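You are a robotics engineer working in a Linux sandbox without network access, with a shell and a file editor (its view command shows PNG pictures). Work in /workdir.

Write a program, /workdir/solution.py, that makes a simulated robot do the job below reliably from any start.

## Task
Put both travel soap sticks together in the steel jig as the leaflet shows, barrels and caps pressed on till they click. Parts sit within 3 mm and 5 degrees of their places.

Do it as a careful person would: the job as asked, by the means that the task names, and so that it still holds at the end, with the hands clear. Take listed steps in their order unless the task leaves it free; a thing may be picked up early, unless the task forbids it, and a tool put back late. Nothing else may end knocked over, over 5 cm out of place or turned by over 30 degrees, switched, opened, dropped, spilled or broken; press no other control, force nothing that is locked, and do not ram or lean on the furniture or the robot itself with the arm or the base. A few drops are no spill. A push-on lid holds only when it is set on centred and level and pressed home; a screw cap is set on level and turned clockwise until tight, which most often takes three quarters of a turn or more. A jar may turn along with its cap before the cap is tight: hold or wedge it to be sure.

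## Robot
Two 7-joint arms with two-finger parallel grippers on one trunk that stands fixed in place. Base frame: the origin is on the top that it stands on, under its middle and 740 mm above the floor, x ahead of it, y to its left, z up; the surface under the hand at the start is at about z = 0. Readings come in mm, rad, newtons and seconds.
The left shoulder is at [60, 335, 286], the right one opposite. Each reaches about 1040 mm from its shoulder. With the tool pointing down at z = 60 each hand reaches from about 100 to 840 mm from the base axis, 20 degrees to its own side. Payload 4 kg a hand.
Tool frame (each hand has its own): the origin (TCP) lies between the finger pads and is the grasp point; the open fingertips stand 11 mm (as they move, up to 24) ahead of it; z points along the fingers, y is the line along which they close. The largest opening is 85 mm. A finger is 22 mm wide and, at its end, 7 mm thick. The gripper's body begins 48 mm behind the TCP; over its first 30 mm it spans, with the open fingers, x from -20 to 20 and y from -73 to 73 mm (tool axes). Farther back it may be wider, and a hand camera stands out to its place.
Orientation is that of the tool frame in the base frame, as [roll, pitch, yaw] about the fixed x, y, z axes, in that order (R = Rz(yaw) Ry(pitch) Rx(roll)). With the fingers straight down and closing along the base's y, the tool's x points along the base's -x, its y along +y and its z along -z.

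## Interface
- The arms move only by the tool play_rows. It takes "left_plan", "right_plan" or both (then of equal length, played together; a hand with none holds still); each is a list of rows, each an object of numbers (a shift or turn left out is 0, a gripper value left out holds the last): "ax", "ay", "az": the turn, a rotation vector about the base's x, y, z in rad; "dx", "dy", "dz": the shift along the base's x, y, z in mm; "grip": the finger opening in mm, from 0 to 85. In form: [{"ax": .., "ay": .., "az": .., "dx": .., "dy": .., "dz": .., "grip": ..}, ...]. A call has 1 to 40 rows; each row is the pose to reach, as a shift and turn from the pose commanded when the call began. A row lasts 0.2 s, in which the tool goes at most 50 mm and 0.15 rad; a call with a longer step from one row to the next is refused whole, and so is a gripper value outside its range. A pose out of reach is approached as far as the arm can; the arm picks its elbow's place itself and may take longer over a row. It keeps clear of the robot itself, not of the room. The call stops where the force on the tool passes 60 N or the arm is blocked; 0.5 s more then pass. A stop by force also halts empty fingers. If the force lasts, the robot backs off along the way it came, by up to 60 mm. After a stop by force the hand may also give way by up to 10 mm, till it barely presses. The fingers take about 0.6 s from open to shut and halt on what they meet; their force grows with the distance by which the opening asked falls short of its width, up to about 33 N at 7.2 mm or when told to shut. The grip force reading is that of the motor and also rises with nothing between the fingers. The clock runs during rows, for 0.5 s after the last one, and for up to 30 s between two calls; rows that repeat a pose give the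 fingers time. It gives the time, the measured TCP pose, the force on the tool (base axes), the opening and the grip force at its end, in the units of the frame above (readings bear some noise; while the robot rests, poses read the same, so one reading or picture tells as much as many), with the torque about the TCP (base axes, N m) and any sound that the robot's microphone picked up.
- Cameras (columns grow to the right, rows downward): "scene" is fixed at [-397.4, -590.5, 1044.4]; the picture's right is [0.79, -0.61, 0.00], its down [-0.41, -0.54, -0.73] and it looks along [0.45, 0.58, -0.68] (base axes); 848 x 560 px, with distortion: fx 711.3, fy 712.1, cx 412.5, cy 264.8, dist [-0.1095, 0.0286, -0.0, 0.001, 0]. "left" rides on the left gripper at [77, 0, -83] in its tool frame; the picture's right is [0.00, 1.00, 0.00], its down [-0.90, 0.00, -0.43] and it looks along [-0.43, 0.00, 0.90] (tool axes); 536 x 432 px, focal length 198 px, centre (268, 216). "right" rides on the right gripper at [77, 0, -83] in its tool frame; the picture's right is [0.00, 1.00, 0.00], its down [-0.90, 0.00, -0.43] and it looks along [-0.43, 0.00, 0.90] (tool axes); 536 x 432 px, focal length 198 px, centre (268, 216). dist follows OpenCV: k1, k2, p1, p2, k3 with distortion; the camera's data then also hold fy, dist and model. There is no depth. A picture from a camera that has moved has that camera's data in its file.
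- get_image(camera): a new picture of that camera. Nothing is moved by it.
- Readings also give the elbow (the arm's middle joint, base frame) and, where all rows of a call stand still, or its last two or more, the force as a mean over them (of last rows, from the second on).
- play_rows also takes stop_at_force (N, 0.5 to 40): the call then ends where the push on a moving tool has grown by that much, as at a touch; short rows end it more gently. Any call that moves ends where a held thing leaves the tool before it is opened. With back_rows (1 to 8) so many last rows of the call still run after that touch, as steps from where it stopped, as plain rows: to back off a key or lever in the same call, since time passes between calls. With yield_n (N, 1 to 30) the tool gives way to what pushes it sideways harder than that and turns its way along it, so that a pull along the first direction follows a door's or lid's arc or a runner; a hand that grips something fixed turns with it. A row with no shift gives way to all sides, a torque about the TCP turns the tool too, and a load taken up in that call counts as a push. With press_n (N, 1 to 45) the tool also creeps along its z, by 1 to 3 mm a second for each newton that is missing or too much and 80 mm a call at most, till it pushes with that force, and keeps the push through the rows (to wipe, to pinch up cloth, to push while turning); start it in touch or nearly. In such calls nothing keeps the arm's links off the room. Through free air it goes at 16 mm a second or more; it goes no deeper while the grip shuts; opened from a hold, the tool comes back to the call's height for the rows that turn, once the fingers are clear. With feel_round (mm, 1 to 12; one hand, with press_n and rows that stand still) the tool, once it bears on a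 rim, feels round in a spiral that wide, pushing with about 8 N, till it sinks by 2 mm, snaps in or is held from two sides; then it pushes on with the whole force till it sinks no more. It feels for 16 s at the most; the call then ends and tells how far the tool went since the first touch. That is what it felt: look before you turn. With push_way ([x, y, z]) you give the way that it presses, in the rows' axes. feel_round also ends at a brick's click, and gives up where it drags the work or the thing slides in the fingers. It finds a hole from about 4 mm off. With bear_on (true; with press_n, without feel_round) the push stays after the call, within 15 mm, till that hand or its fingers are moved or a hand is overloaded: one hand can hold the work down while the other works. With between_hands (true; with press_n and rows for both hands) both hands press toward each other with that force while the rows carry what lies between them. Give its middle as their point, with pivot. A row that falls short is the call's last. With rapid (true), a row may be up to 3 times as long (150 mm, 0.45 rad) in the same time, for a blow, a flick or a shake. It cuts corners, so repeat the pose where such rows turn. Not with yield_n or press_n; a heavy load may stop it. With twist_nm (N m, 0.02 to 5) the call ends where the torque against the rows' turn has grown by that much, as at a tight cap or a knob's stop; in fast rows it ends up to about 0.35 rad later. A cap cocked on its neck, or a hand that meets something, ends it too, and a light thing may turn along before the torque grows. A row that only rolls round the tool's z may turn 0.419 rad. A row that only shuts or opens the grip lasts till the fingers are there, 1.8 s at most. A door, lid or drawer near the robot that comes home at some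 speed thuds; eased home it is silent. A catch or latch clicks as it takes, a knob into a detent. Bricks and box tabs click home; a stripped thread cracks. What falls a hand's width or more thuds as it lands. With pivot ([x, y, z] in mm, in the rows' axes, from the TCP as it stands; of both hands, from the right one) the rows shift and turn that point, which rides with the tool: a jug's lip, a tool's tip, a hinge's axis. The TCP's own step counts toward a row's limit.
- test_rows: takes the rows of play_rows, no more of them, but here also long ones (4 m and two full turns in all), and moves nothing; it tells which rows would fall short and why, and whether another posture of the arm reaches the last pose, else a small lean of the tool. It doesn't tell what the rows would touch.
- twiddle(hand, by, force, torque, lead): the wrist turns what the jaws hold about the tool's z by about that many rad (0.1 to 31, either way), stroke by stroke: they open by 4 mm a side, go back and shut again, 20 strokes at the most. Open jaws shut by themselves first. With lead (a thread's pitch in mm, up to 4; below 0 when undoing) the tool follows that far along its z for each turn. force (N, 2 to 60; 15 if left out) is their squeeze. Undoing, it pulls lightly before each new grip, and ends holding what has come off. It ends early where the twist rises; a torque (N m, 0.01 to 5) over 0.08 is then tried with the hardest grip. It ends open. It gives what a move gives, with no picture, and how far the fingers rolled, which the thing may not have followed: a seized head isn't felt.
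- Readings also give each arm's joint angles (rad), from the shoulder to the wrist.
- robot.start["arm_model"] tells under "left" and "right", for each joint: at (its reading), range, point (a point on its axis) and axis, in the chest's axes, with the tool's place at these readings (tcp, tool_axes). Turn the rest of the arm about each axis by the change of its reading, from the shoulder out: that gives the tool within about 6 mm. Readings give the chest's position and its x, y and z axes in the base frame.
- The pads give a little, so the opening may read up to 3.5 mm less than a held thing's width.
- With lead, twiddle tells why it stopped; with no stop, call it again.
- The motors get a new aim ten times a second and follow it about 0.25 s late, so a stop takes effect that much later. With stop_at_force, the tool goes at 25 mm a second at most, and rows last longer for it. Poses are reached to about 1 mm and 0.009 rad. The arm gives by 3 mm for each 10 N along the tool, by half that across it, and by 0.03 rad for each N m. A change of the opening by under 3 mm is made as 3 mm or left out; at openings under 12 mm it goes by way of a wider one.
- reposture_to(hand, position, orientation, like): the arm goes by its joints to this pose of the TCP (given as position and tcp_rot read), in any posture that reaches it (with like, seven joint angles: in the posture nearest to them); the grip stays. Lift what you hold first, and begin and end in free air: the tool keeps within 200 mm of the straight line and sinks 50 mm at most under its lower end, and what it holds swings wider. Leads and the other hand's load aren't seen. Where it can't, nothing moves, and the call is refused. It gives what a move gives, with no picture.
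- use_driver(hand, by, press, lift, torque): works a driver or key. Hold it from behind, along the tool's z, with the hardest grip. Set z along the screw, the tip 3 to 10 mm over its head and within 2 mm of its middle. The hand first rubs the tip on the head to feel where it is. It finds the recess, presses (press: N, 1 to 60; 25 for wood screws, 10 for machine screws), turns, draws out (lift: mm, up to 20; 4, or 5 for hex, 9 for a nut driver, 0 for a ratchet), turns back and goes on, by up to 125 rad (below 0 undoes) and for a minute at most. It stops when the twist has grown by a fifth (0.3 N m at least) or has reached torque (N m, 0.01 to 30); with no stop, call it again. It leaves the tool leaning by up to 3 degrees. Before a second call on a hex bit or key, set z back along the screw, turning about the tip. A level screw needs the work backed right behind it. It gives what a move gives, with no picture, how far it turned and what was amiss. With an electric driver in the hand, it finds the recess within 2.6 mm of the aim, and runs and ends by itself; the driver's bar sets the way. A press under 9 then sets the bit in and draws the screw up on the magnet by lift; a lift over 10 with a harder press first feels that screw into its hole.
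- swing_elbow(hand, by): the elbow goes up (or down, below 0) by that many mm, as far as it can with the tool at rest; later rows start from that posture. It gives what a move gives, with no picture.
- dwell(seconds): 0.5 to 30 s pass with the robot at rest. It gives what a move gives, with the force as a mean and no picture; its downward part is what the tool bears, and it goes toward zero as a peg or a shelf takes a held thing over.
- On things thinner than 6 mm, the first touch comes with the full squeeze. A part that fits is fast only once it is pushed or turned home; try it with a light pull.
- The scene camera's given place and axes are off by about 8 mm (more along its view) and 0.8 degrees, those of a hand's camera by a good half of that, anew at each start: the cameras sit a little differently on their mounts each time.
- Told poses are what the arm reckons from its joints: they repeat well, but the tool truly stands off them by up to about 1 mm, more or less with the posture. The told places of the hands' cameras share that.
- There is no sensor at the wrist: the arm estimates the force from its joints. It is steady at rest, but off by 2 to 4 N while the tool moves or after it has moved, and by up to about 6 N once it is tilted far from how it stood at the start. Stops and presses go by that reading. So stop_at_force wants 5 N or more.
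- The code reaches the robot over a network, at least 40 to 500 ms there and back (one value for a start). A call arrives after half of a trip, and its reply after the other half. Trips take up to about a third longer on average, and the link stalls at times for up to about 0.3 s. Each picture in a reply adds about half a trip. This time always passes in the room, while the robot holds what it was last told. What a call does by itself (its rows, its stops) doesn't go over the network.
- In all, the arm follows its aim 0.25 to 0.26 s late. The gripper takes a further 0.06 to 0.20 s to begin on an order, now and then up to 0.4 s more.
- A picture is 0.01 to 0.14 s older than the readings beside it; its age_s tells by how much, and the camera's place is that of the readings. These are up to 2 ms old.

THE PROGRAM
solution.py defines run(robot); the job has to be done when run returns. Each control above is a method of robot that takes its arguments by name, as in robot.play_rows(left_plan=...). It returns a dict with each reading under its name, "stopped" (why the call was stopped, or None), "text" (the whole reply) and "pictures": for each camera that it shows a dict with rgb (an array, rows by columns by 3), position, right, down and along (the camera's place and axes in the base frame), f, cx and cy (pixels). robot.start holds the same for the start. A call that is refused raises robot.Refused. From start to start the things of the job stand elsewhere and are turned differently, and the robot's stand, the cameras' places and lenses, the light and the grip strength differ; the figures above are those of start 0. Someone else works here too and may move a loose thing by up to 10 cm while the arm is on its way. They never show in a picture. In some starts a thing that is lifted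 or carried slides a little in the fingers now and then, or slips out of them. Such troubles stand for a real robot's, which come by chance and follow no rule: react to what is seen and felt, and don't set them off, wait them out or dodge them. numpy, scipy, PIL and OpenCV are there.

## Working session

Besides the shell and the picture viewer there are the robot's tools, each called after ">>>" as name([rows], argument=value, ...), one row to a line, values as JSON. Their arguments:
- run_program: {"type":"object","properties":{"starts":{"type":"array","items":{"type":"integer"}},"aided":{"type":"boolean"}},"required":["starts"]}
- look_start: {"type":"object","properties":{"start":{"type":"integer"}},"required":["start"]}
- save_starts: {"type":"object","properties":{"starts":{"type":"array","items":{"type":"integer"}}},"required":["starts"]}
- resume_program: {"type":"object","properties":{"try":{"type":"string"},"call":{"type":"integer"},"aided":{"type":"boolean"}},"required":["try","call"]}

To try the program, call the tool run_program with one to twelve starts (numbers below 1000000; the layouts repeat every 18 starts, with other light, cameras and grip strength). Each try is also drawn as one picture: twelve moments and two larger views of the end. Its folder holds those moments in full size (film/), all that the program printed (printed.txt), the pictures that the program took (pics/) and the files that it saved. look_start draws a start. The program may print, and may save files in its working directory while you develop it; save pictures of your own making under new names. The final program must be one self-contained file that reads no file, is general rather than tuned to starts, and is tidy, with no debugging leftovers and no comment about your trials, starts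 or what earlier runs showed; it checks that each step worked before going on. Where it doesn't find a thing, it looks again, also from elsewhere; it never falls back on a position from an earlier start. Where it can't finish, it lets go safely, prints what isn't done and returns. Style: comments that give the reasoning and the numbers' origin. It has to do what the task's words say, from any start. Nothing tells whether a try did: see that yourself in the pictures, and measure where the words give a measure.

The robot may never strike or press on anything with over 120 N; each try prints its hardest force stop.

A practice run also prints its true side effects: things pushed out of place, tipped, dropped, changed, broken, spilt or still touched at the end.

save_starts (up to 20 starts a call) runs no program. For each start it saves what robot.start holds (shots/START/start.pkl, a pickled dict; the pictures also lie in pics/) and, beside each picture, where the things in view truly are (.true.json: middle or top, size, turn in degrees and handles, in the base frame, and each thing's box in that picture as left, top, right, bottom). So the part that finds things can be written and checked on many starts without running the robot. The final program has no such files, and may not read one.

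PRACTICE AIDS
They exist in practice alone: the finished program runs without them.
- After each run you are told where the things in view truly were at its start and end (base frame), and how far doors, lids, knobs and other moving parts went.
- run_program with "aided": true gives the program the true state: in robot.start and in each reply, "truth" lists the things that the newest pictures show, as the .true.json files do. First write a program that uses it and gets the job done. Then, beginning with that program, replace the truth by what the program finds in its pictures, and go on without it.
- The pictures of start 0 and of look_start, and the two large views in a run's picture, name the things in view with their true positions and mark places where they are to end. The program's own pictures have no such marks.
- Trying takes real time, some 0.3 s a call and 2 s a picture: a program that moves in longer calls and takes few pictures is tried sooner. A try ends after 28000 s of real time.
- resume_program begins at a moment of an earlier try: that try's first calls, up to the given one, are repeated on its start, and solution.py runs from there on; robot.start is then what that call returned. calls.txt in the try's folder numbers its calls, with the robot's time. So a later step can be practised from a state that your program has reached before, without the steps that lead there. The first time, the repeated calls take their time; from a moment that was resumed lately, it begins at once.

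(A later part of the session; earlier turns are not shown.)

```bash
cd /workdir; ps aux | grep resurv | head; cat src/00_head.py src/10_geometry.py
```

```text
agent     7655  0.0  0.0   4320  2620 ?        S    07:30   0:00 grep resurv
"""Put the two travel soap sticks together in the steel jig."""
from collections import namedtuple
from contextlib import suppress
from copy import copy
from functools import lru_cache
from itertools import islice, product

import cv2
import numpy as np
from scipy.ndimage import map_coordinates
from scipy.optimize import least_squares
from scipy.spatial.transform import Rotation

# ---------------------------------------------------------------------------
# Shapes (mm, rad). Overall sizes are the parts' own; steps, labels and the
# robot's outline were measured in calibrated close-up pictures.
# ---------------------------------------------------------------------------

UP = np.array([0.0, 0.0, 1.0])
SIDE = {"left": 1.0, "right": -1.0}
COLOURS = ("green", "purple")
KINDS = ("foot", "barrel", "stick", "cap")  # the leaflet's steps 2 to 5

CASE_RADIUS = {"green": 17.5, "purple": 22.5}
# A part is a stack of cylinders: (radius beyond the case's, bottom, top, look). It has its
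# case's own colour or is white; through the barrel's two open ends anything may show.
PROFILE = {
    "foot": [(-0.2, 0, 16, "own"), (-5.3, 16, 21.8, "own"), (-6.6, 21.8, 23.3, "own")],
    "barrel": [(-5, -0.01, 60.01, "any"), (0, 0, 7.2, "white"), (0, 7.2, 33.3, "own"),
               (0, 33.3, 42, "white"), (-2.2, 42, 60, "white")],
    "stick": [(-6.8, 0, 1.5, "own"), (-5.5, 1.5, 68.5, "own"), (-6.8, 68.5, 70, "own")],
    "cap": [(0.5, 0, 38, "own"), (-1.5, 38, 40, "own")],
}
# Circles on top where the brightness jumps: (radius beyond the case's, height, +1 if lighter inside).
RIM = {"foot": (-5.5, 22.3, 1), "barrel": (-5.1, 60.0, -1)}
PLATE = np.array([200.0, 85.0, 13.0])  # to the middle of its chamfer
RING_TOP = 20.0
RING_WALL = (0.75, 5.5)  # inner and outer radius, beyond the case's
RING_OFFSET = {"green": 52.0, "purple": -52.0}  # along the plate, from its middle
SEAT = {"foot": 14.0, "barrel": 31.0, "stick": 37.3, "cap": 73.0}  # undersides, once home
SHOULDER = {hand: np.array([60.0, 330.0 * side, 286.0]) for hand, side in SIDE.items()}
UPPER_ARM, FOREARM, WRIST_BEHIND_TCP = 421.0, 314.0, 310.0  # from the arm model


def unit(v):
    return v / np.linalg.norm(v, axis=-1, keepdims=True)


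def level(angle):
    """The horizontal unit vector at this bearing."""
    return np.array([np.cos(angle), np.sin(angle), 0.0])


SPOKES = np.array([level(angle) for angle in np.linspace(0, 2 * np.pi, 48, endpoint=False)])


def turn(rotvec):
    return Rotation.from_rotvec(rotvec).as_matrix()


def wrap(angle):
    return (angle + np.pi) % (2 * np.pi) - np.pi


def apart(a, b):
    """The horizontal distance between points."""
    return np.linalg.norm((a - b)[..., :2], axis=-1)


def axes_along(axis):
    """Right-handed axes (as columns) whose third is the given one."""
    first = unit(np.cross(axis, np.eye(3)[np.argmin(np.abs(axis))]))
    return np.column_stack([first, np.cross(axis, first), axis])


class Box:
    """A solid given by its middle, its axes (columns) and its half sizes."""

    CORNERS = np.array(list(product((-1, 1), repeat=3)))

    def __init__(self, centre, axes, half, colour=None):
        self.centre = np.asarray(centre, float)
        self.axes = axes
        self.half = np.asarray(half, float)
        self.colour = colour

    @classmethod
    def spanning(cls, xs, ys, zs):
        ends = np.array([xs, ys, zs], float)
        return cls(ends.mean(1), np.eye(3), np.ptp(ends, axis=1) / 2)

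    def placed(self, origin, axes):
        return type(self)(origin + axes @ self.centre, axes @ self.axes, self.half, self.colour)

    def corners(self):
        return self.centre + (self.CORNERS * self.half) @ self.axes.T

    def rounded(self, grid):
        return grid

    def surface(self):
        """Points all over it, at most 10 mm apart."""
        grid = np.array(list(product(*[np.linspace(-1, 1, int(half / 5) + 2) for half in self.half])))
        return self.centre + (self.rounded(grid[np.abs(grid).max(1) == 1]) * self.half) @ self.axes.T

    def beyond(self, local):
        return np.abs(local) - self.half

    def distance(self, points):
        """From each point to the surface; below zero inside."""
        beyond = self.beyond((points - self.centre) @ self.axes)
        return np.linalg.norm(np.maximum(beyond, 0), axis=-1) + np.minimum(beyond.max(-1), 0)

    def crossing(self, start, rays):
        a, b = (-self.half - start) / rays, (self.half - start) / rays
        return np.minimum(a, b).max(-1), np.maximum(a, b).min(-1)

    def hit(self, origin, rays):
        """How far along each ray the solid begins; infinite where the ray misses."""
        near, far = self.crossing((origin - self.centre) @ self.axes, rays @ self.axes + 1e-9)
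        return np.where((near < far) & (near > 0), near, np.inf)


class Cylinder(Box):
    """The cylinder that fills such a box along its third axis."""

    @classmethod
    def between(cls, start, end, radius, colour=None):
        start, end = np.asarray(start, float), np.asarray(end, float)
        half = (radius, radius, np.linalg.norm(end - start) / 2)
        return cls((start + end) / 2, axes_along(unit(end - start)), half, colour)

    def rounded(self, grid):
        radial = np.maximum(np.hypot(grid[:, :1], grid[:, 1:2]), 1)
        return np.hstack([grid[:, :2] / radial, grid[:, 2:]])

    def beyond(self, local):
        radial = np.hypot(local[..., 0], local[..., 1])
        return np.stack([radial, np.abs(local[..., 2])], -1) - self.half[1:]

    def crossing(self, start, rays):
        speed = rays[..., 0] ** 2 + rays[..., 1] ** 2
        middle = -(rays[..., :2] @ start[:2]) / speed
        chord = middle ** 2 - (start[:2] @ start[:2] - self.half[0] ** 2) / speed
        chord = np.sqrt(np.maximum(chord, 0))
        a, b = (-self.half[2] - start[2]) / rays[..., 2], (self.half[2] - start[2]) / rays[..., 2]
        return (np.maximum(middle - chord, np.minimum(a, b)),
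                np.minimum(middle + chord, np.maximum(a, b)))


class Thing:
    """Something rigid: an origin in the middle of its underside, and its axes."""

    def __init__(self, origin, axes):
        self.origin = np.asarray(origin, float)
        self.axes = axes
        self._solids = None

    def at(self, origin, axes=None):
        """The same thing somewhere else."""
        twin = object.__new__(type(self))
        twin.__dict__.update(self.__dict__)
        Thing.__init__(twin, origin, self.axes if axes is None else axes)
        return twin

    def placed(self, origin, axes):
        return self.at(origin + axes @ self.origin, axes @ self.axes)

    def within(self, origin, axes):
        """As seen from the frame with this origin and these axes."""
        return self.placed(-origin @ axes, axes.T)

    def effective(self, rotvecs):
        """That share of a turn which makes a difference."""
        return rotvecs

    def nudged(self, shift, rotvec=np.zeros(3)):
        """Shifted, and turned about its middle."""
        spin = turn(self.effective(rotvec))
        return self.at(self.middle + shift + spin @ (self.origin - self.middle), spin @ self.axes)

    def solids(self):
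        if self._solids is None:
            self._solids = [solid.placed(self.origin, self.axes) for solid in self.shape]
        return self._solids


def solids_of(things):
    return [solid for thing in things for solid in thing.solids()]


class Part(Thing):
    def __init__(self, colour, kind):
        super().__init__(np.zeros(3), np.eye(3))
        self.colour, self.kind, self.name = colour, kind, f"{colour} {kind}"
        self.shape = [Cylinder.between(low * UP, high * UP, CASE_RADIUS[colour] + extra,
                                       colour if look == "own" else look)
                      for extra, low, high, look in PROFILE[kind]]
        self.radius = max(solid.half[0] for solid in self.shape)
        self.height = PROFILE[kind][-1][2]
        coloured = [solid for solid in self.shape if solid.colour == colour]
        self.waist = max(coloured, key=lambda solid: solid.half[2]).centre[2]  # height of its colour's middle

    @property
    def axis(self):
        return self.axes[:, 2]

    @property
    def middle(self):
        return self.origin + self.axis * self.height / 2

    @property
    def stage(self):
        """0 when it is upside down, 1 on its side, 2 upright."""
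        return int(np.rint(self.axis[2] / 1.4)) + 1

    def effective(self, rotvecs):
        return rotvecs - (rotvecs @ self.axis)[..., None] * self.axis

    def centred(self, middle, axis):
        return self.at(middle - axis * self.height / 2, axes_along(axis))

    def flipped(self):
        """End for end in the same place."""
        return self.centred(self.middle, -self.axis)

    def outline(self, eye):
        """Points and tangents of the lines where its colour may end, seen from eye."""
        points, tangents = [], []
        for solid in self.solids():
            if solid.colour == self.colour:
                radius, _, half = solid.half
                local = [(radius * SPOKES + end * UP, np.cross(UP, SPOKES)) for end in (-half, half)]
                x, y, _ = (eye - solid.centre) @ solid.axes
                heights = np.linspace(-half, half, int(half) + 2)[1:-1, None]
                if np.hypot(x, y) > radius:
                    for side in (-1, 1):
                        limb = level(np.arctan2(y, x) + side * np.arccos(radius / np.hypot(x, y)))
                        local.append((radius * limb + heights * UP, UP + 0 * heights))
                points += [solid.centre + p @ solid.axes.T for p, _ in local]
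                tangents += [t @ solid.axes.T for _, t in local]
        return np.vstack(points), np.vstack(tangents)


class Jig(Thing):
    name, kind, colour = "jig", "jig", "grey"
    # The plate's sides mirror the table, and the gap round a foot takes on the foot's colour.
    shape = [Box(PLATE[2] / 2 * UP, np.eye(3), PLATE / 2),
             Box(PLATE[2] * UP, np.eye(3), (*PLATE[:2] / 2, 0.01), "grey")]
    shape += [Cylinder.between((x, 0, PLATE[2]), (x, 0, top), CASE_RADIUS[case] + extra, tint)
              for case, x in RING_OFFSET.items()
              for extra, top, tint in ((RING_WALL[1], RING_TOP, "grey"), (3, RING_TOP + 0.01, case))]

    @property
    def middle(self):
        return self.origin + PLATE[2] * UP

    def ring(self, colour):
        return self.origin + RING_OFFSET[colour] * self.axes[:, 0]

    def seat(self, part):
        """The part as it sits when it is home."""
        return part.at(self.ring(part.colour) + SEAT[part.kind] * UP, np.eye(3))

    def covers(self, point):
        return self.solids()[0].distance(np.array([*point[:2], 1.0])) < 0

    def outline(self, eye):
        corners = self.solids()[1].corners()[[1, 3, 7, 5, 1]]
        sides = [np.linspace(a, b, int(np.linalg.norm(b - a) / 4))[1:-1]
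                 for a, b in zip(corners, corners[1:])]
        return np.vstack(sides), np.vstack([unit(s[-1] - s[0]) + 0 * s for s in sides])


# What stands fixed of the robot: the pole with its base and bracket, and the arms' columns.
TRUNK = [Cylinder.between((0, 0, 0), (0, 0, 48), 51),
         Box.spanning((-36, 36), (-36, 36), (48, 86)),
         Box.spanning((-120, 71), (-26, 26), (86, 102)),
         Cylinder.between((-9, 0, 100), (-184, 0, 800), 18)]
for _x, _y, _ in SHOULDER.values():
    TRUNK += [Cylinder.between((_x, _y, 0), (_x, _y, 210), 48),
              Box.spanning((_x - 72, _x), (_y - 36, _y + 36), (0, 110)),
              Cylinder.between((_x, _y, 210), (_x, _y, 345), 68)]


def fingertip(opening):
    """How far the tips stand ahead of the TCP: 11 mm when open, and they swing on 57 mm links."""
    return np.sqrt(57.15 ** 2 - (opening / 2 - 4.9) ** 2) - 32.0


def hand_shape(opening):
    """The gripper and the wrist as solids in the tool's frame."""
    tip, inner = fingertip(opening), opening / 2
    shape = [Box.spanning((-20, 20), (-70, 70), (-100, -48)),  # palm and outer links
             Box.spanning((-55, -30), (-22, 22), (-121, -84)),  # box opposite the camera
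             Box.spanning((40, 75), (-46, 46), (-170, -132)),  # the wrist's own sensor head
             Cylinder.between(-100 * UP, -140 * UP, 39),
             Cylinder.between(-140 * UP, -(WRIST_BEHIND_TCP + 45) * UP, 47)]
    for s in (-1, 1):
        shape += [Box.spanning((-11, 11), (s * inner, s * (inner + 7.5)), (tip - 7, tip)),
                  Box.spanning((-11, 11), (s * inner, s * (inner + 14)), (tip - 40, tip - 7)),
                  Box.spanning((-19, 19), (s * inner, s * (inner + 35)), (-48, tip - 40))]
    return shape


CAMERA_BODY = Box.spanning((58, 97), (-14, 14), (-116, -83))
```

```bash
cd /workdir; cat src/20_vision.py
```

```text
# ---------------------------------------------------------------------------
# Measuring in the hand cameras' pictures
# ---------------------------------------------------------------------------

# How far a hand camera may be off what is told: shift (mm), turn (rad), focal length (share).
MOUNT_DOUBT = np.array([5.0, 5.0, 5.0, 0.008, 0.008, 0.008, 0.01])
HIGHLIGHT = 225  # brighter pixels begin to lose their colour
PALE = -0.1  # limit on the grey map for white sides, which take on half of the table's brown
EDGE_BIAS = -0.17  # px: coloured patches measure this much too small all round
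EDGE_DOUBT = 0.8  # px: twice an edge point's scatter, because neighbours err alike
TABLE_RATIOS = np.array([-0.19, -0.22])  # log green/red and blue/green of the brown top in white light
SURELY_TABLE = Box.spanning((0, 280), (-450, 450), (-1, 1))  # round the arms' own feet


def in_work_area(points):
    """The stretch of table that is searched: from its near edge to well beyond both arms."""
    return (points[..., 0] > -130) & (points[..., 0] < 560) & (np.abs(points[..., 1]) < 640)


def pixel_grid(low, high, step=1):
    return np.stack(np.meshgrid(*[np.arange(a, b, step) for a, b in zip(low, high)]), -1).astype(float)


class Camera:
    """What is learnt about one hand's camera: its mount error and its colour cast."""

    def __init__(self):
        self.mount = np.zeros(7)
        self.cast = None


class View:
    """One picture of a hand camera."""

    def __init__(self, picture, camera, screens):
        self.rgb = picture["rgb"].astype(np.float32)
        self.size = np.array(self.rgb.shape[1::-1])
        self.told_eye = np.array(picture["position"], float)
        self.told_axes = np.column_stack([picture[k] for k in ("right", "down", "along")])
        self.told_focal = picture["f"]
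        self.centre = np.array([picture["cx"], picture["cy"]])
        self.camera = camera
        self.screens = screens  # solids of the robot that hide what is behind them
        self.maps = self.colour_maps()

    def colour_maps(self):
        """Per colour, a picture that is above zero where that colour shows.

        Log ratios of the channels do not change with shade. The table, as the camera's first
        view shows it, gives the cast. Green against the mean of red and blue is zero for both
        table and steel, 0.19 for green soap and -0.24 for purple soap; the plastics lie twice
        as far out. The limits are half way. The camera squeezes highlights, which is undone."""
        logs = np.log(cv2.GaussianBlur(self.rgb + 2 * np.maximum(self.rgb - HIGHLIGHT, 0), (0, 0), 0.6) + 8)
        ratios = np.diff(logs, axis=2)
        if self.camera.cast is None:
            pixels = pixel_grid((0, 0), self.size, 4)
            bare = SURELY_TABLE.distance(self.on_level(pixels, 0)) < 0
            bare &= self.cast(pixels, self.screens)[0] < 0
            self.camera.cast = np.median(ratios[::4, ::4][bare], axis=0) - TABLE_RATIOS
        over_red, over_green = (ratios - self.camera.cast).astype(np.float32).transpose(2, 0, 1)
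        greenness = (over_red - over_green) / 2
        return {"green": np.minimum(greenness - 0.09, np.minimum(over_red, -over_green - 0.02)),
                "purple": np.minimum(-greenness - 0.11, over_green - 0.05),
                "grey": over_red + over_green - TABLE_RATIOS.sum() / 2}

    def optics(self, mount=None):
        mount = self.camera.mount if mount is None else mount
        return (self.told_eye + self.told_axes @ mount[:3], self.told_axes @ turn(mount[3:6]),
                self.told_focal * (1 + mount[6]))

    @property
    def eye(self):
        return self.optics()[0]

    def project(self, points, mount=None):
        eye, axes, focal = self.optics(mount)
        local = (points - eye) @ axes
        return self.centre + focal * local[..., :2] / np.maximum(local[..., 2:], 1.0)

    def rays(self, pixels):
        _, axes, focal = self.optics()
        return unit((pixels - self.centre) / focal @ axes[:, :2].T + axes[:, 2])

    def on_level(self, pixels, height):
        """The points at this height that the pixels show."""
        eye, rays = self.eye, self.rays(pixels)
        return eye + rays * (height - eye[2]) / np.minimum(rays[..., 2:], -1e-3)

    def shows(self, pixels, border=0):
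        return np.all((pixels >= border) & (pixels <= self.size - 1 - border), axis=-1)

    def cast(self, pixels, solids):
        """For each pixel, the index of the nearest solid (-1 for none) and its distance."""
        eye, rays = self.eye, self.rays(pixels)
        index, depth = np.full(rays.shape[:-1], -1), np.full(rays.shape[:-1], np.inf)
        if rays.size:
            # Solids wholly outside the cone round these rays need no closer look.
            sight = unit(rays.reshape(-1, 3).mean(0))
            spread = np.arccos(min((rays @ sight).min(), 1.0))
            for i, solid in enumerate(solids):
                way = solid.centre - eye
                far, size = np.linalg.norm(way), np.linalg.norm(solid.half)
                if far <= size or np.arccos(way @ sight / far * 0.999999) < spread + np.arcsin(size / far):
                    hit = solid.hit(eye, rays)
                    index[hit < depth] = i
                    depth = np.minimum(depth, hit)
        return index, depth


def sample(image, pixels):
    return map_coordinates(image, [pixels[..., 1], pixels[..., 0]], order=1, mode="nearest")


Edges = namedtuple("Edges", "view local pixels normals expected")


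def traced(view, points, tangents, reach):
    """Those points of a line that are well within the picture, their pixels and its normals."""
    pixels = view.project(points)
    normals = unit(view.project(points + 0.1 * tangents) - pixels + 1e-12)[:, ::-1] * (-1, 1)
    keep = view.shows(pixels, reach + 3)
    return points[keep], pixels[keep], normals[keep]


def rim_edges(view, part, others, reach):
    """Where the brightness jumps at the part's rim, which is what the next part has to meet."""
    extra, height, sign = RIM[part.kind]
    circle = (CASE_RADIUS[part.colour] + extra) * SPOKES + height * UP
    points, pixels, normals = traced(view, part.origin + circle @ part.axes.T,
                                     np.cross(UP, SPOKES) @ part.axes.T, reach)
    steps = np.arange(-reach - 1, reach + 1.1, 0.25)
    lines = pixels[:, None] + steps[:, None] * normals[:, None]
    depth = view.cast(lines[:, [0, -1]], solids_of(others) + view.screens)[1]
    brightness = sample(view.rgb.mean(2), lines)
    jump = sign * (brightness[:, :-8] - brightness[:, 8:])
    offset = steps[4:-4][jump.argmax(1)]
    expected = ((depth.min(1) > np.linalg.norm(points - view.eye, axis=1))
                & (unit(view.eye - points) @ part.axis > 0.4))
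    found = expected & (np.abs(offset) < reach) & (jump.max(1) > 0.15 * brightness.mean(1))
    local, pixels = (points - part.origin) @ part.axes, pixels + offset[:, None] * normals
    return Edges(view, local[found], pixels[found], normals[found], expected.sum())


def colour_edges(view, thing, others, reach):
    """Where the thing's colour ends, within `reach` pixels of where it is expected to."""
    eye = view.eye
    points, pixels, normals = traced(view, *thing.outline(eye), reach)

    # A line counts where the model has the thing's colour on just one side, and nothing in front.
    own = thing.solids()
    solids = own + solids_of(others) + view.screens
    steps = np.array([-2.0, -0.3, 0.3, 2.0])
    index, depth = view.cast(pixels[:, None] + steps[:, None] * normals[:, None], solids)
    alike = np.array([s.colour == thing.colour for s in solids] + [False])[index]
    inside = alike & (index < len(own))
    hidden = (index >= len(own)) & (depth < np.linalg.norm(points - eye, axis=1)[:, None] - 4)
    outside = ~alike & ~hidden
    facing = (inside[:, :2].all(1) & outside[:, 2:].all(1)).astype(int)
    facing -= inside[:, 2:].all(1) & outside[:, :2].all(1)
    keep = facing != 0
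    points, pixels, normals = points[keep], pixels[keep], (normals * facing[:, None])[keep]

    # Roughly: the steepest fall of the colour on the way out, with that colour just inside.
    steps = np.arange(-reach - 1.5, reach + 1.75, 0.5)
    profile = sample(view.maps[thing.colour], pixels[:, None] + steps[:, None] * normals[:, None])
    inner, outer = profile[:, :-6], profile[:, 6:]
    fall = np.where((inner > 0) & (outer < inner / 2), profile[:, 1:-5] - profile[:, 5:-1], 0)
    pixels = pixels + steps[3:-3][fall.argmax(1), None] * normals
    found = fall.max(1) > 0.08

    # Finely: blur mixes the two sides' colours, so the edge is where the mix is half and half.
    steps = np.linspace(-2, 2, 17)
    for _ in range(2):
        line = pixels[:, None] + steps[:, None] * normals[:, None]
        rgb = np.stack([sample(view.rgb[..., c], line) for c in range(3)], -1)
        within, beyond = rgb[:, :3].mean(1), rgb[:, -3:].mean(1)
        contrast = within - beyond
        # Mere brightness of the background counts little, as shadows gather round things.
        shade = unit(beyond + 1)
        weights = contrast - 0.9 * shade * np.sum(contrast * shade, 1, keepdims=True)
        mix = np.einsum("nsc,nc->ns", rgb - beyond[:, None], weights)
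        mix /= np.sum(contrast * weights, 1, keepdims=True) + 1e-6
        pixels = pixels + (np.clip(mix[:, 2:-2], 0, 1).mean(1, keepdims=True) - 0.5) * 3.25 * normals
    local = (points - thing.origin) @ thing.axes
    return Edges(view, local[found], (pixels - EDGE_BIAS * normals)[found], normals[found], len(found))


def find_edges(views, thing, others, reach):
    finders = [colour_edges] + [rim_edges] * (thing.kind in RIM and reach <= 3)  # rims are easily mistaken
    return [finder(view, thing, others, reach) for view in views for finder in finders]


def misfit(edges, thing):
    """By how many pixels the edges lie outside the model's, and how the model's would move
    with the camera's mount and with the thing's shift and turn."""
    eye, axes, focal = edges.view.optics()
    points = thing.origin + edges.local @ thing.axes.T
    local = (points - eye) @ axes
    outward = np.sum(edges.normals * local[:, :2], 1) / local[:, 2]
    error = np.sum(edges.normals * (edges.pixels - edges.view.centre), 1) - focal * outward
    pull = np.column_stack([edges.normals, -outward]) * focal / local[:, 2:]
    by_mount = np.column_stack([-pull, np.cross(pull, local), focal * outward])
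    pull = pull @ axes.T
    return error, by_mount, np.stack([pull, thing.effective(np.cross(points - thing.middle, pull))], 1)


def share_seen(edges, thing):
    """How much of the expected outline was found where the model has it."""
    slack = 1.2 if thing.kind == "jig" else 0.4  # mm; the plate's chamfer shows or not with the light
    fits = [misfit(edge, thing) for edge in edges if edge.expected]
    found = sum(np.sum(np.abs(error) < 0.6 + slack * np.linalg.norm(by_thing[:, 0], axis=1))
                for error, _, by_thing in fits)
    return found / max(sum(edge.expected for edge in edges), 1)


def adjust(things, doubts, views, others=(), reaches=(6, 3, 2), camera=None, frame=np.eye(3)):
    """Move the things, and the camera's mount if given, till their outlines fit the views.

    Each thing's doubts say how far it may be off: three shifts and three turns in the axes
    of `frame`. Returns the things and, for each, the share of its outline that was seen."""
    things = list(things)
    scale = np.concatenate([MOUNT_DOUBT * (camera is not None), *doubts])
    gone = np.zeros(len(scale))
    if camera:
        gone[:7] = camera.mount / MOUNT_DOUBT
    for reach in reaches:
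        edges = [find_edges(views, thing, [t for t in (*things, *others) if t is not thing], reach)
                 for thing in things]
        for _ in range(5):
            normal, gradient = np.eye(len(scale)), -gone
            for i, thing in enumerate(things):
                own = np.r_[:7, 7 + 6 * i:13 + 6 * i]
                for edge in edges[i]:
                    error, by_mount, by_thing = misfit(edge, thing)
                    slope = np.hstack([by_mount, (by_thing @ frame).reshape(-1, 6)]) * scale[own]
                    weight = 1 / (1 + (4 * error / reach) ** 2) / EDGE_DOUBT ** 2
                    normal[np.ix_(own, own)] += slope.T * weight @ slope
                    gradient[own] += slope.T @ (weight * error)
            step = np.linalg.solve(normal, gradient)
            gone += step
            step *= scale
            things = [thing.nudged(*twist @ frame.T)
                      for thing, twist in zip(things, step[7:].reshape(-1, 2, 3))]
            if camera:
                camera.mount += step[:7]
    return things, [share_seen(own, thing) for thing, own in zip(things, edges)]


def overlap(view, part, others):
    """Compare the part's expected patch with the picture.

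    Returns the areas on which the two agree and disagree, for the coloured and for the white
    portion, as shares of the coloured one. What is hidden, bleached by glare or out of the
    picture counts in none."""
    own = part.solids()
    corners = np.vstack([solid.corners() for solid in own])
    eye, axes, _ = view.optics()
    outline = view.project(corners)
    if np.min((corners - eye) @ axes[:, 2]) < 20 or not view.shows(outline).any():
        return np.zeros((2, 2))
    low, high = outline.min(0) - 2, outline.max(0) + 2
    pixels = pixel_grid(low, high, max(1.0, np.max(high - low) / 32))
    rest = solids_of(others) + view.screens
    (index, depth), (behind, farther) = view.cast(pixels, own), view.cast(pixels, rest)
    looks = np.array([solid.colour for solid in own] + [""])[index]
    plain = np.array([solid.colour in ("grey", "white") for solid in rest] + [True])[behind]
    coloured, white = looks == part.colour, looks == "white"
    shown = sample(view.maps[part.colour], pixels) > 0
    clear = view.shows(pixels) & np.where(index < 0, plain, depth < farther) & (looks != "any")
    bleached = sample(view.rgb[..., 1], pixels) > HIGHLIGHT
    pale = sample(view.maps["grey"], pixels) > PALE
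    areas = np.array([[coloured & shown, (coloured ^ shown) & ~bleached], [white & pale, white & ~pale]])
    # Seen nearly end on, a label is a blurred sliver, which should count for little.
    return np.sum(areas & clear, axis=(2, 3)) * coloured.sum() / max(coloured.sum(), white.sum() / 2, 1) ** 2


def likeness(part, views, others):
    """From 0 to 1: how well the views bear the part out. A mere glimpse cannot score high."""
    (right, wrong), (white, not_white) = sum(overlap(view, part, others) for view in views)
    return right / max(right + wrong, 0.07 * len(views)) * (white + 0.01) / (white + not_white + 0.01)


Match = namedtuple("Match", "score part")


def match(guess, doubts, views, others, handicap=0.0, frame=np.eye(3)):
    """The guess fitted to the views, and scored by area and outline. Unlikelier guesses, and
    those with more freedom to fit, get a handicap."""
    (part,), (seen,) = adjust([guess], [doubts], views, others, frame=frame)
    return Match((2 * likeness(part, views, others) + seen) / 3 - handicap, part)


def ranked(matches):
    return sorted(matches, key=lambda entry: -entry.score)
```

```bash
cd /workdir; cat src/30_search.py
```

```text
# ---------------------------------------------------------------------------
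# Finding the table, the jig and the parts
# ---------------------------------------------------------------------------

# Doubts for adjust(): shifts (mm) and turns (rad).
SLIDING = np.array([10, 10, 0, 0, 0, 0.2])
STACKED = np.array([2, 2, 5, 0, 0, 0])
TUMBLED = np.array([10, 10, 5, 0.2, 0.2, 0.2])

# A part's axis when it is upside down, on its side, and upright.
ATTITUDES = [[-UP], [level(angle) for angle in np.radians(np.arange(0, 360, 30))], [UP]]
# Its axis when it leans on something.
LEANING = [np.sin(lean) * axis + np.cos(lean) * UP
           for lean in np.radians([22, 45, 68, 112, 135, 158]) for axis in ATTITUDES[1]]
FOUND = 0.62  # score from which a part counts as found


class Table:
    """A map of where the bare top was seen, and of how high things may stand elsewhere."""

    CELL = 4.0
    CORNER = np.array([-400.0, -900.0])
    SHAPE = (290, 450)

    def __init__(self, views):
        bare = np.zeros(self.SHAPE, bool)
        for view in views:
            shown, grey = self.flatten(view, 0)
            bare |= shown & (np.abs(grey - TABLE_RATIOS.sum() / 2) < 0.08)
        self.bare = cv2.morphologyEx(bare.astype(np.uint8), cv2.MORPH_OPEN, self.square(12))
        self.chart([])

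    def chart(self, parts):
        """Work out the map; round these parts there is table, too."""
        bare, cells = self.bare.copy(), self.cells(0)
        for part in parts:
            bare[apart(cells, part.middle) < max(part.radius, part.height / 2) + 16] = 1
        # Gaps up to 160 mm are the jig, the parts and the robot; wider ones are foreign ground.
        foreign = cv2.morphologyEx(1 - bare, cv2.MORPH_OPEN, self.square(160))
        foreign = cv2.dilate(foreign, self.square(28)) & (1 - bare)
        abroad = cv2.distanceTransform(foreign, cv2.DIST_L2, 5) * self.CELL
        self.inland = cv2.distanceTransform(1 - foreign, cv2.DIST_L2, 5) * self.CELL - abroad
        # Any of it may be the leaflet, whose sheet rises 2 mm per mm to 265 mm, with sheer sides.
        rise = cv2.dilate(2 * abroad, self.square(260)[:1]) * foreign
        self.heights = cv2.dilate(np.minimum(rise, 270), self.square(12))

    @classmethod
    def square(cls, size):
        return np.ones((int(size / cls.CELL) | 1,) * 2, np.uint8)

    @classmethod
    def cells(cls, height):
        places = cls.CORNER + cls.CELL * np.indices(cls.SHAPE).transpose(1, 2, 0)
        return np.dstack([places, np.full(cls.SHAPE, float(height))])

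    @classmethod
    def flatten(cls, view, height):
        """For each cell at this height: whether the view shows it, and how grey it looks."""
        pixels = view.project(cls.cells(height))
        hidden = view.cast(pixel_grid((0, 0), view.size, 4), view.screens)[0] >= 0
        shown = view.shows(pixels) & (sample(hidden.astype(np.float32), pixels / 4) == 0)
        return shown, sample(view.maps["grey"], pixels)

    def read(self, layer, points):
        index = np.rint((points[..., :2] - self.CORNER) / self.CELL).astype(int)
        index = np.clip(index, 0, np.array(self.SHAPE) - 1)
        return layer[index[..., 0], index[..., 1]]


def ring_evidence(jig, views):
    """Above zero if the large ring is at the end where the jig's model has it.

    Only the large ring has an edge at its outer radius, only the small one at its inner."""
    circles = ((CASE_RADIUS["purple"] + RING_WALL[1], 1), (CASE_RADIUS["green"] + RING_WALL[0], -1))
    evidence = 0.0
    for view in views:
        grey = np.log(cv2.GaussianBlur(view.rgb.mean(2), (0, 0), 0.7) + 8)
        steepness = np.hypot(*np.gradient(grey))
        for colour, end in (("purple", 1), ("green", -1)):
            centre = jig.ring(colour) + (RING_TOP - 1) * UP
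            pixels = np.array([view.project(centre + radius * SPOKES) for radius, _ in circles])
            shown = np.all(view.shows(pixels) & (view.cast(pixels, view.screens)[0] < 0), axis=0)
            edges = [sign for _, sign in circles] @ np.minimum(sample(steepness, pixels), 0.1)
            # From aslant the rings' walls smear over both circles.
            evidence += end * np.mean(edges * shown) * unit(view.eye - centre)[2] ** 4
    return evidence


def guess_jig(views):
    """The best place for a grey oblong of the plate's size with table all round it."""
    total = count = 0
    for view in views:
        shown, grey = Table.flatten(view, PLATE[2])
        total, count = total + shown * np.sign(grey), count + shown
    grey = (total / np.maximum(count, 1)).astype(np.float32)
    places = Table.cells(0)
    offsets = Table.CELL * (np.indices((71, 71)).transpose(1, 2, 0) - 35)
    best = (-np.inf, None)
    for angle in np.radians(np.arange(0, 180, 3)):
        axes = turn(angle * UP)
        beyond = np.max(np.abs(offsets @ axes[:2, :2]) - PLATE[:2] / 2, axis=2)
        plate, border = beyond < 0, (beyond > 0) & (beyond < 24)
        score = cv2.filter2D(grey, -1, plate / plate.sum() - border / border.sum())
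        score[~in_work_area(places)] = -np.inf
        if score.max() > best[0]:
            best = (score.max(), Jig(places.reshape(-1, 3)[score.argmax()], axes))
    return best[1]


def patches(view, colour, known):
    """The middles of the patches of this colour that no known part accounts for; pale veins in
    the soap are bridged."""
    mask = (view.maps[colour] > 0).astype(np.uint8)
    mask[mask > 0] = view.cast(np.argwhere(mask)[:, ::-1], solids_of(known))[0] < 0
    mask = cv2.morphologyEx(mask, cv2.MORPH_OPEN, np.ones((2, 2), np.uint8))
    mask = cv2.morphologyEx(mask, cv2.MORPH_CLOSE, np.ones((5, 5), np.uint8))
    _, _, stats, middles = cv2.connectedComponentsWithStats(mask)
    return middles[1:][stats[1:, cv2.CC_STAT_AREA] >= 25] - 1  # the even opening shifts by a pixel


def resting_guesses(part, axis, spots, table, jig):
    """The part at rest with this axis, wherever one of the (view, pixel) spots points to."""
    waist = part.waist
    above = part.radius * np.hypot(*axis[:2]) + max(waist * axis[2], (waist - part.height) * axis[2])
    places = []
    for view, pixel in spots:
        # Of a barrel's label only the near side shows.
        ray = view.rays(pixel)
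        behind = 0.8 * part.radius * (part.kind == "barrel") * unit(ray - ray @ axis * axis)
        place = view.on_level(pixel, above - behind[2] + PLATE[2]) + behind
        if not jig.covers(place):
            place = view.on_level(pixel, above - behind[2]) + behind
        if (in_work_area(place) and table.read(table.inland, place) > -35  # its edging is not brown
                and all(apart(place, other) > 5 for other in places)):
            places.append(place)
    return [part.at(place - waist * axis, axes_along(axis)) for place in places]


def collide(part, other):
    """Whether two parts would be in each other; the parts of one case do nest."""
    if part.colour == other.colour and apart(part.middle, other.middle) < 4 and part.origin[2] > PLATE[2] - 3:
        return abs(part.origin[2] - other.origin[2]) < abs(SEAT[part.kind] - SEAT[other.kind]) - 5
    return min(solid.distance(part.middle) for solid in other.solids()) < 6


def best_matches(matches, known):
    """The parts that the views bear out: one for each name and place."""
    found = []
    for score, part in ranked(matches):
        if score > FOUND and not any(other.name == part.name or collide(part, other) for other in known + found):
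            found.append(part)
    return found


def search(parts, tumbled, views, table, jig, known):
    """Those of the parts that stand somewhere or, if they may have tumbled, rest in any way."""
    spots = {colour: [(view, pixel) for view in views for pixel in patches(view, colour, known)]
             for colour in {part.colour for part in parts}}
    others, matches = [jig] + known, []

    def likeliest(part, axes):
        guesses = ranked(Match(likeness(guess, views, others), guess) for axis in axes
                         for guess in resting_guesses(part, axis, spots[part.colour], table, jig))
        return [guess for score, guess in guesses[:min(2 + len(axes), 7)] if score > 0.2]

    for part in parts:
        own = [match(guess, SLIDING, views, others, 0.02 * (guess.axis[2] < 1))
               for axes in (ATTITUDES if tumbled else ATTITUDES[-1:]) for guess in likeliest(part, axes)]
        if tumbled:
            # A part may also have dropped onto its stack, or lean on something.
            own += [match(jig.seat(part).nudged(proud * UP), STACKED, views, others) for proud in (0, 8, 18)]
            guesses = [fitted for _, fitted in ranked(own)[:3]]
            if ranked(own)[0].score < 0.75:
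                guesses += likeliest(part, LEANING)
            guesses = [adjust([guess], [TUMBLED], views, others, (8, 5))[0][0] for guess in guesses]
            own += [match(guess, TUMBLED, views, others, 0.08) for guess in guesses]
        matches += own
    return best_matches(matches, known)


def cap_vote(view, cap, screens):
    """Above zero if the cap is closed at the end where its model is.

    The darkest of the open end looks a quarter as bright as the rim, that of the closed end
    about as bright; a view in between casts no vote."""
    end = np.sign(cap.axis @ (view.eye - cap.middle))
    centre = cap.middle + end * cap.axis * cap.height / 2
    pixels = view.project(centre + np.multiply.outer([0.33, 0.67, 0.93], cap.radius * SPOKES) @ cap.axes.T)
    far = np.linalg.norm(view.eye - centre)
    facing = end * cap.axis @ (view.eye - centre) / far
    clear = view.shows(pixels) & (view.cast(pixels, screens)[1] > far)
    if facing < 0.3 or clear.all(0).mean() < 0.6:
        return 0.0
    *inner, rim = sample(view.rgb.mean(2), pixels)[:, clear.all(0)]
    darkest = np.percentile(inner, 15) / (np.median(rim) + 0.1)
    return end * (int(darkest > 0.75) - int(darkest < 0.45)) * facing / far ** 2


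def neck_vote(view, barrel, screens):
    """From -1 to 1: how clearly the barrel's white neck shows against the table where its model has it."""
    pixels = view.project(barrel.solids()[-1].surface())
    telling = view.shows(pixels) & (view.cast(pixels, screens)[0] < 0)
    return np.mean(telling * np.sign(sample(view.maps["grey"], pixels) - PALE))


def right_way_round(part, views, others):
    """The coloured outline of a stick, a cap and a lying barrel is all but the same either way round."""
    def votes(vote, guess):
        return sum(vote(view, guess, solids_of(others) + view.screens) for view in views)

    if part.kind == "stick" and part.stage == 0 or part.kind == "cap" and votes(cap_vote, part) < 0:
        return part.flipped()
    if part.kind == "barrel" and part.stage == 1:
        other = part.at(part.origin + 2 * part.waist * part.axis, axes_along(-part.axis))
        if votes(neck_vote, other) > votes(neck_vote, part) + 0.7:
            return other
    return part


def resting(part, spot, axis):
    """The part standing or lying on the table with its middle over this spot."""
    return part.centred(np.array([*spot[:2], part.height / 2 if axis[2] else part.radius]), axis)
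```

```bash
cd /workdir; cat src/40_motion.py src/50_planning.py
```

```text
# ---------------------------------------------------------------------------
# Moving the arms
# ---------------------------------------------------------------------------

CLEARANCE = 14.0  # the fingers come and go this much wider than the part


class Trouble(Exception):
    """A step did not go as planned; the scene needs a fresh look."""


class Pose(namedtuple("Pose", "position heading tilt")):
    """A pose of the tool with its fingers closing level.

    heading is the bearing of the camera's side, counted on past a half turn so that it also
    tells how the wrist is wound; a tilt above zero leans the wrist away from that side."""

    @property
    def axes(self):
        c, s = np.cos(self.heading), np.sin(self.heading)
        ct, st = np.cos(self.tilt), np.sin(self.tilt)
        return np.array([[c * ct, s, c * st], [s * ct, -c, s * st], [st, 0, -ct]])

    @property
    def wrist(self):
        return self.position - WRIST_BEHIND_TCP * self.axes[:, 2]

    def shifted(self, shift):
        return self._replace(position=self.position + shift)

    def raised(self, height):
        return self.shifted(max(height - self.position[2], 0) * UP)

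    def toward(self, other, share):
        return Pose(*(a + (b - a) * share for a, b in zip(self, other)))

    def steps_to(self, other, length, angle):
        """How many steps of at most this length and angle lead to the other pose."""
        swing = np.hypot(other.heading - self.heading, other.tilt - self.tilt)
        return int(max(np.linalg.norm(other.position - self.position) / length, swing / angle)) + 1


def subdivided(path, length, angle, ease=float):
    """The poses after the path's first, in steps of at most this length and angle."""
    return [a.toward(b, ease(share)) for a, b in zip(path, path[1:])
            for share in np.linspace(0, 1, a.steps_to(b, length, angle) + 1)[1:]]


def arm_bearing(hand, pose):
    x, y, _ = pose.wrist - SHOULDER[hand]
    return np.arctan2(y, x)


def wrist_bend(hand, pose):
    """The angle between forearm and tool, if the elbow is straight up."""
    reach = pose.wrist - SHOULDER[hand]
    span = np.linalg.norm(reach)
    along = (span ** 2 + FOREARM ** 2 - UPPER_ARM ** 2) / (2 * span)
    downward = unit(np.cross(reach, np.cross(reach, UP)))
    forearm = along * unit(reach) + np.sqrt(max(FOREARM ** 2 - along ** 2, 0)) * downward
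    return np.arccos(unit(forearm) @ pose.axes[:, 2])


def unwound(hand, pose):
    """The same pose, counted so that the last joint stays within a half turn of its zero,
    at which the camera faces away from the shoulder."""
    bearing = arm_bearing(hand, pose)
    return pose._replace(heading=bearing + wrap(pose.heading - bearing))


def mirrored(hand, x, y, z, heading, tilt):
    """A pose given for the left hand, for either hand."""
    return Pose(np.array([x, SIDE[hand] * y, z], float), SIDE[hand] * heading, tilt)


def by_the_ends(held):
    """Whether a part, given in the tool's frame, has a finger at each end."""
    return abs(held.axis[1]) > 0.7


def girth(held):
    return held.height if by_the_ends(held) else 2 * held.radius


def open_for(held):
    return girth(held) + CLEARANCE


class Arm:
    """One arm's readings and motions."""

    REST = (270, 620, 380, 0.9, 0.0)  # out to its own side, well above the leaflet's top
    ELBOW_UP = [-0.9, 0.1, 0.0, 1.5, 0.0, 1.5, 0.0]

    def __init__(self, robot, hand, readings):
        self.robot, self.hand, self.readings = robot, hand, readings
        self.camera = Camera()
        self.rest = mirrored(hand, *self.REST)
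        self.held = None  # the part in the fingers, in the tool's frame
        self.clicked = False  # whether a click was heard since it set out for the present part

    def read(self, name):
        return np.array(self.readings[f"{self.hand}_{name}"], float)

    @property
    def position(self):
        return self.read("position")

    @property
    def axes(self):
        return Rotation.from_euler("xyz", self.read("tcp_rot")).as_matrix()

    @property
    def opening(self):
        return float(self.read("gripper_width"))

    @property
    def pose(self):
        axes = self.axes
        heading = np.arctan2(axes[0, 1], -axes[1, 1])
        return unwound(self.hand, Pose(self.position, heading, np.arctan2(axes[2, 0], -axes[2, 2])))

    @property
    def load(self):
        """The held part in the base frame."""
        return self.held.placed(self.position, self.axes)

    def hold(self, part):
        self.held = part.within(self.position, self.axes)

    def take(self, part):
        """Shut the fingers on the part, which centres and squares it between them."""
        self.grip(0)
        part = part.within(self.position, self.axes)
        if abs(self.opening - girth(part)) > 4:  # the pads give by up to 3.5 mm
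            raise Trouble(f"the fingers missed the {part.name}")
        squared = unit(part.axis * ((0, 1, 0) if by_the_ends(part) else (1, 0, 1)))
        self.held = part.nudged(part.middle * (0, -1, 0), np.cross(part.axis, squared))

    def let_go(self):
        opening, self.held = open_for(self.held), None
        self.grip(opening)

    def solids(self):
        elbow = self.read("elbow")
        links = [Cylinder.between(elbow, end, 48) for end in (SHOULDER[self.hand], self.pose.wrist)]
        return links + [solid.placed(self.position, self.axes) for solid in hand_shape(self.opening)]

    def rows(self, poses):
        position, axes = self.position, self.axes
        rows, last = [], np.zeros(3)
        for pose in poses:
            rotvec = Rotation.from_matrix(pose.axes @ axes.T).as_rotvec()
            if np.linalg.norm(rotvec - last) > np.pi:  # past a half turn it has to count on
                rotvec -= 2 * np.pi * unit(rotvec)
            rows.append(row(pose.position - position, rotvec))
            last = rotvec
        return rows

    def play(self, rows, **options):
        """Play the rows; returns why they were stopped, or None."""
        try:
            reply = self.robot.play_rows(**{f"{self.hand}_plan": rows}, **options)
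        except self.robot.Refused as refusal:
            return str(refusal)
        self.readings.update(reply)
        heard = " ".join(line for line in reply["text"].splitlines() if line.startswith("heard"))
        self.clicked |= "snap" in heard or "click" in heard
        lost = self.held and ("left the tool" in (reply["stopped"] or "") or self.opening < girth(self.held) / 2)
        if lost and not self.clicked:
            name, self.held = self.held.name, None
            raise Trouble(f"the {name} slipped out of the fingers")
        return reply["stopped"]

    def can_follow(self, path):
        poses = subdivided([self.pose] + path, np.inf, 0.7)
        try:
            return "fall short" not in self.robot.test_rows(**{f"{self.hand}_plan": self.rows(poses)})["text"]
        except self.robot.Refused:
            return False

    def go(self, poses, **options):
        """One row for each pose; returns why the motion was stopped, or None."""
        for start in range(0, len(poses), 40):
            stopped = self.play(self.rows(poses[start:start + 40]), **options)
            if stopped:
                return stopped
        return None

    def arrive(self, poses, **options):
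        stopped = self.go(poses + poses[-1:] * 2, **options)  # time to come to rest before a picture
        if stopped or np.linalg.norm(self.position - poses[-1].position) > 5:
            raise Trouble(f"the {self.hand} hand did not get where it should: {stopped or 'out of reach'}")

    def follow(self, path):
        """Go through the poses in straight legs, easing at each so that no corner is cut."""
        length, angle = (18, 0.075) if self.held else (30, 0.09)  # easing peaks at 1.5 times this
        self.arrive(subdivided([self.pose] + path, length, angle, lambda s: s * s * (3 - 2 * s)))

    def creep(self, path):
        """Go through the poses slowly, ready to stop at an unexpected touch."""
        self.arrive(subdivided([self.pose] + path, 5, 0.05), stop_at_force=10)

    def feel(self, pose, force):
        """Push toward the pose till the force has grown by this much, then take the load off.

        At 7.5 mm/s the stop's delay adds only about 6 N."""
        if not self.go(subdivided([self.pose, pose], 1.5, 0.02) + [pose], stop_at_force=force):
            self.play([row(self.position - pose.position)])

    def give(self, force):
        """Where to aim, from a touch, for this force straight down. The arm gives by 0.3 mm/N
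        along the tool and by half that across it."""
        along = self.axes[:, 2]
        return -0.15 * force * (UP + along * along[2])

    def grip(self, opening):
        if abs(opening - self.opening) > 3:
            self.play([{"grip": float(opening)}])

    def reset_posture(self):
        """Go to rest with the elbow up: moves in rows let it wander, which costs reach."""
        angles = Rotation.from_matrix(self.rest.axes).as_euler("xyz")
        with suppress(self.robot.Refused):
            self.readings.update(self.robot.reposture_to(
                hand=self.hand, position=self.rest.position.tolist(), orientation=angles.tolist(),
                like=self.ELBOW_UP))


def row(shift, rotvec=(0, 0, 0)):
    return dict(zip(("dx", "dy", "dz", "ax", "ay", "az"), map(float, (*shift, *rotvec))))



# ---------------------------------------------------------------------------
# Planning grips and paths
# ---------------------------------------------------------------------------

MARGIN = 6.0  # planned gap to anything that is not meant to be touched
LEEWAY = 3.0  # how much of it may be lost when a close look corrects a place
ROOMY = 20.0  # gaps from here on are all as good
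OVERHEAD = 85.0  # in transit, hand and load stay above the tallest loose part
HIGH = 230.0  # with the TCP this high, hand and load clear the finished cases and the bracket
HEADINGS = np.radians(np.arange(0, 360, 15))
FITTING_TILTS = np.radians([0, 10, -10, 20, -20, 30, -30, 40, -40, 50])
TURNING_TILTS = np.radians(np.arange(-175, 180, 10))
# Fingertips above a part's underside: 2 mm over the ring's rim for a foot and over the
# barrel's for a stick; barrel and cap get the pads' whole length, for pressing.
GRIP_HEIGHT = {"foot": 8.0, "barrel": 14.0, "stick": 56.0, "cap": 9.0}


def grip_at(part, tilt, pad_point, height):
    """The part in the tool's frame: upright when the tool has this tilt, and with the point
    between the pads on its axis at this height."""
    axes = Pose(None, 0.0, tilt).axes
    tcp = height * UP - axes @ (pad_point + fingertip(2 * part.radius) * UP)
    return part.at(np.zeros(3), np.eye(3)).within(tcp, axes)


def grips(part, fitting):
    """The ways to hold the part."""
    if fitting:
        # The more the pads are tilted, the nearer to their low corner they have to take it.
        corners = -11 * np.clip(FITTING_TILTS / np.radians(45), -1, 1)
        heights = GRIP_HEIGHT[part.kind] + (11 - np.abs(corners)) * np.abs(np.sin(FITTING_TILTS))
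        return [grip_at(part, tilt, np.array([x, 0, 0]), height)
                for tilt, x, height in zip(FITTING_TILTS, corners, heights)]
    # To be fetched or turned over, a part is held at its middle by the very tips. If it has
    # rolled against something, only its ends may be free; the pads cover 12 mm of those.
    middle = (fingertip(part.height) + part.radius - 12) * UP
    return ([grip_at(part, tilt, -2 * UP, part.height / 2) for tilt in TURNING_TILTS]
            + [part.centred(middle, level(angle)) for angle in (-np.pi / 2, np.pi / 2)])


def approaches(held, part):
    """The tool's orientations in which its fingers close across the part as `held` has it."""
    bearing = np.arctan2(part.axis[1], part.axis[0])
    if by_the_ends(held):
        return [Pose(None, bearing + held.axis[1] * np.pi / 2, tilt)
                for tilt in FITTING_TILTS if abs(part.axis[2]) < 0.15]
    headings = HEADINGS if abs(part.axis[2]) > np.cos(0.15) else (bearing, bearing + np.pi)
    return [Pose(None, heading, 0.0) for heading in headings]


def holding_pose(hand, held, part, pose):
    """The given pose, tilted and shifted so that what is held coincides with the part."""
    if not by_the_ends(held):
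        lean = np.arctan2(part.axis @ level(pose.heading), part.axis[2])
        pose = pose._replace(tilt=wrap(np.arctan2(held.axis[0], -held.axis[2]) - lean))
    # Of a standing part the underside matters most.
    along = 0 if part.axis[2] > 0.9 else part.height / 2
    position = part.origin + along * part.axis - pose.axes @ (held.origin + along * held.axis)
    return unwound(hand, pose._replace(position=position))


@lru_cache(maxsize=None)
def hand_points(opening):
    return np.vstack([solid.surface() for solid in hand_shape(opening) + [CAMERA_BODY]])


class Space:
    """Where one hand, with a given opening and load, may go.

    The solids that are `close`, like the table, need no margin: they are what the part rests on."""

    def __init__(self, hand, opening, held, table, solids, close=()):
        self.hand, self.table, self.solids = hand, table, [*solids, *close]
        self.bodies = [hand_points(round(opening))]
        if held:
            self.bodies.append(np.vstack([solid.surface() for solid in held.solids()]))
        self.credit = np.zeros((len(self.bodies), len(self.solids) + 1))
        self.credit[0, len(solids):] = self.credit[1:, -1] = MARGIN
        self.credit[1:, len(solids):-1] = np.inf
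        corners = np.array([solid.corners() for solid in self.solids])
        self.low, self.high = corners.min(1) - ROOMY, corners.max(1) + ROOMY

    def gaps(self, pose):
        """From the hand and the load (rows) to each solid and to the table (columns)."""
        gaps = np.full(self.credit.shape, ROOMY)
        for own, body in zip(gaps, self.bodies):
            points = pose.position + body @ pose.axes.T
            own[-1] = np.min(points[:, 2] - self.table.read(self.table.heights, points))
            for i in np.flatnonzero(np.all((points.min(0) < self.high) & (points.max(0) > self.low), 1)):
                own[i] = self.solids[i].distance(points[points[:, 2] < self.high[i, 2]]).min()
        return np.minimum(gaps, ROOMY) + self.credit

    def in_reach(self, pose):
        """The elbow folds till the wrist is 243 mm from the shoulder, the wrist bends by 2.1 rad
        and the last joint turns 3.05 rad each way; a wandering elbow uses up some of both. The
        wrist also keeps off the shoulder's axis and away from walls."""
        wrist, shoulder = pose.wrist, SHOULDER[self.hand]
        return (255 < np.linalg.norm(wrist - shoulder) < 715 and apart(wrist, shoulder) > 110
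                and -150 < wrist[0] < 500 and -0.9 < pose.tilt < 1.2 and wrist_bend(self.hand, pose) < 1.9
                and abs(pose.heading - arm_bearing(self.hand, pose)) < 2.8)

    def allows(self, path, margin):
        """The last pose keeps the margin; the way there loses none of what there was."""
        if not all(map(self.in_reach, path[1:])) or self.gaps(path[-1]).min() < margin:
            return False
        least = np.minimum(self.gaps(path[0]), margin) - 1
        return all(self.in_reach(pose) and np.all(self.gaps(pose) >= least)
                   for pose in path[1:-1] + subdivided(path, 15, 0.05))

    def way_out(self, pose, lift, margin):
        """The poses from this one up into the open, the first `lift` mm straight up; or None.

        Where something overhangs, the way slants, or it runs level till it is clear."""
        lowest = min(np.min(body @ pose.axes[2]) for body in self.bodies) + pose.position[2]
        rise = max(OVERHEAD - lowest, lift + 45)  # from there the camera sees past the load
        options = [(0, False), *product((-25, 25, -50, 50, -80, 80), (False, True))]
        # A tilt that brings the camera over the load is made up for by backing away.
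        for aside, is_level in sorted(options, key=lambda option: abs(option[0] + 60 * max(pose.tilt, 0))):
            shift = aside * level(pose.heading)
            corners = [lift * UP] + [shift + lift * UP] * is_level + [shift + rise * UP]
            way = [pose] + [pose.shifted(corner) for corner in corners]
            if self.allows(way, margin) and self.allows([way[-1], way[-1].raised(HIGH)], margin):
                return way
        return None

    def crossings(self, start, goal, margin):
        """Paths between two poses in the open, the lowest and most direct first.

        The detours do their turning in front of the robot, where there is most room."""
        for height, hub in product((0, 150, 190, HIGH, 300, 380), (None, (240, 100), (300, 250))):
            path = [start.raised(height), goal.raised(height), goal]
            if hub:
                place = mirrored(self.hand, *hub, max(pose.position[2] for pose in path), 0, 0).position
                path[1:1] = [start._replace(position=place), goal._replace(position=place)]
            path = [b for a, b in zip([start] + path, path) if a.steps_to(b, 0.1, 0.001) > 1] or [goal]
            if self.allows([start] + path, margin):
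                yield path
```

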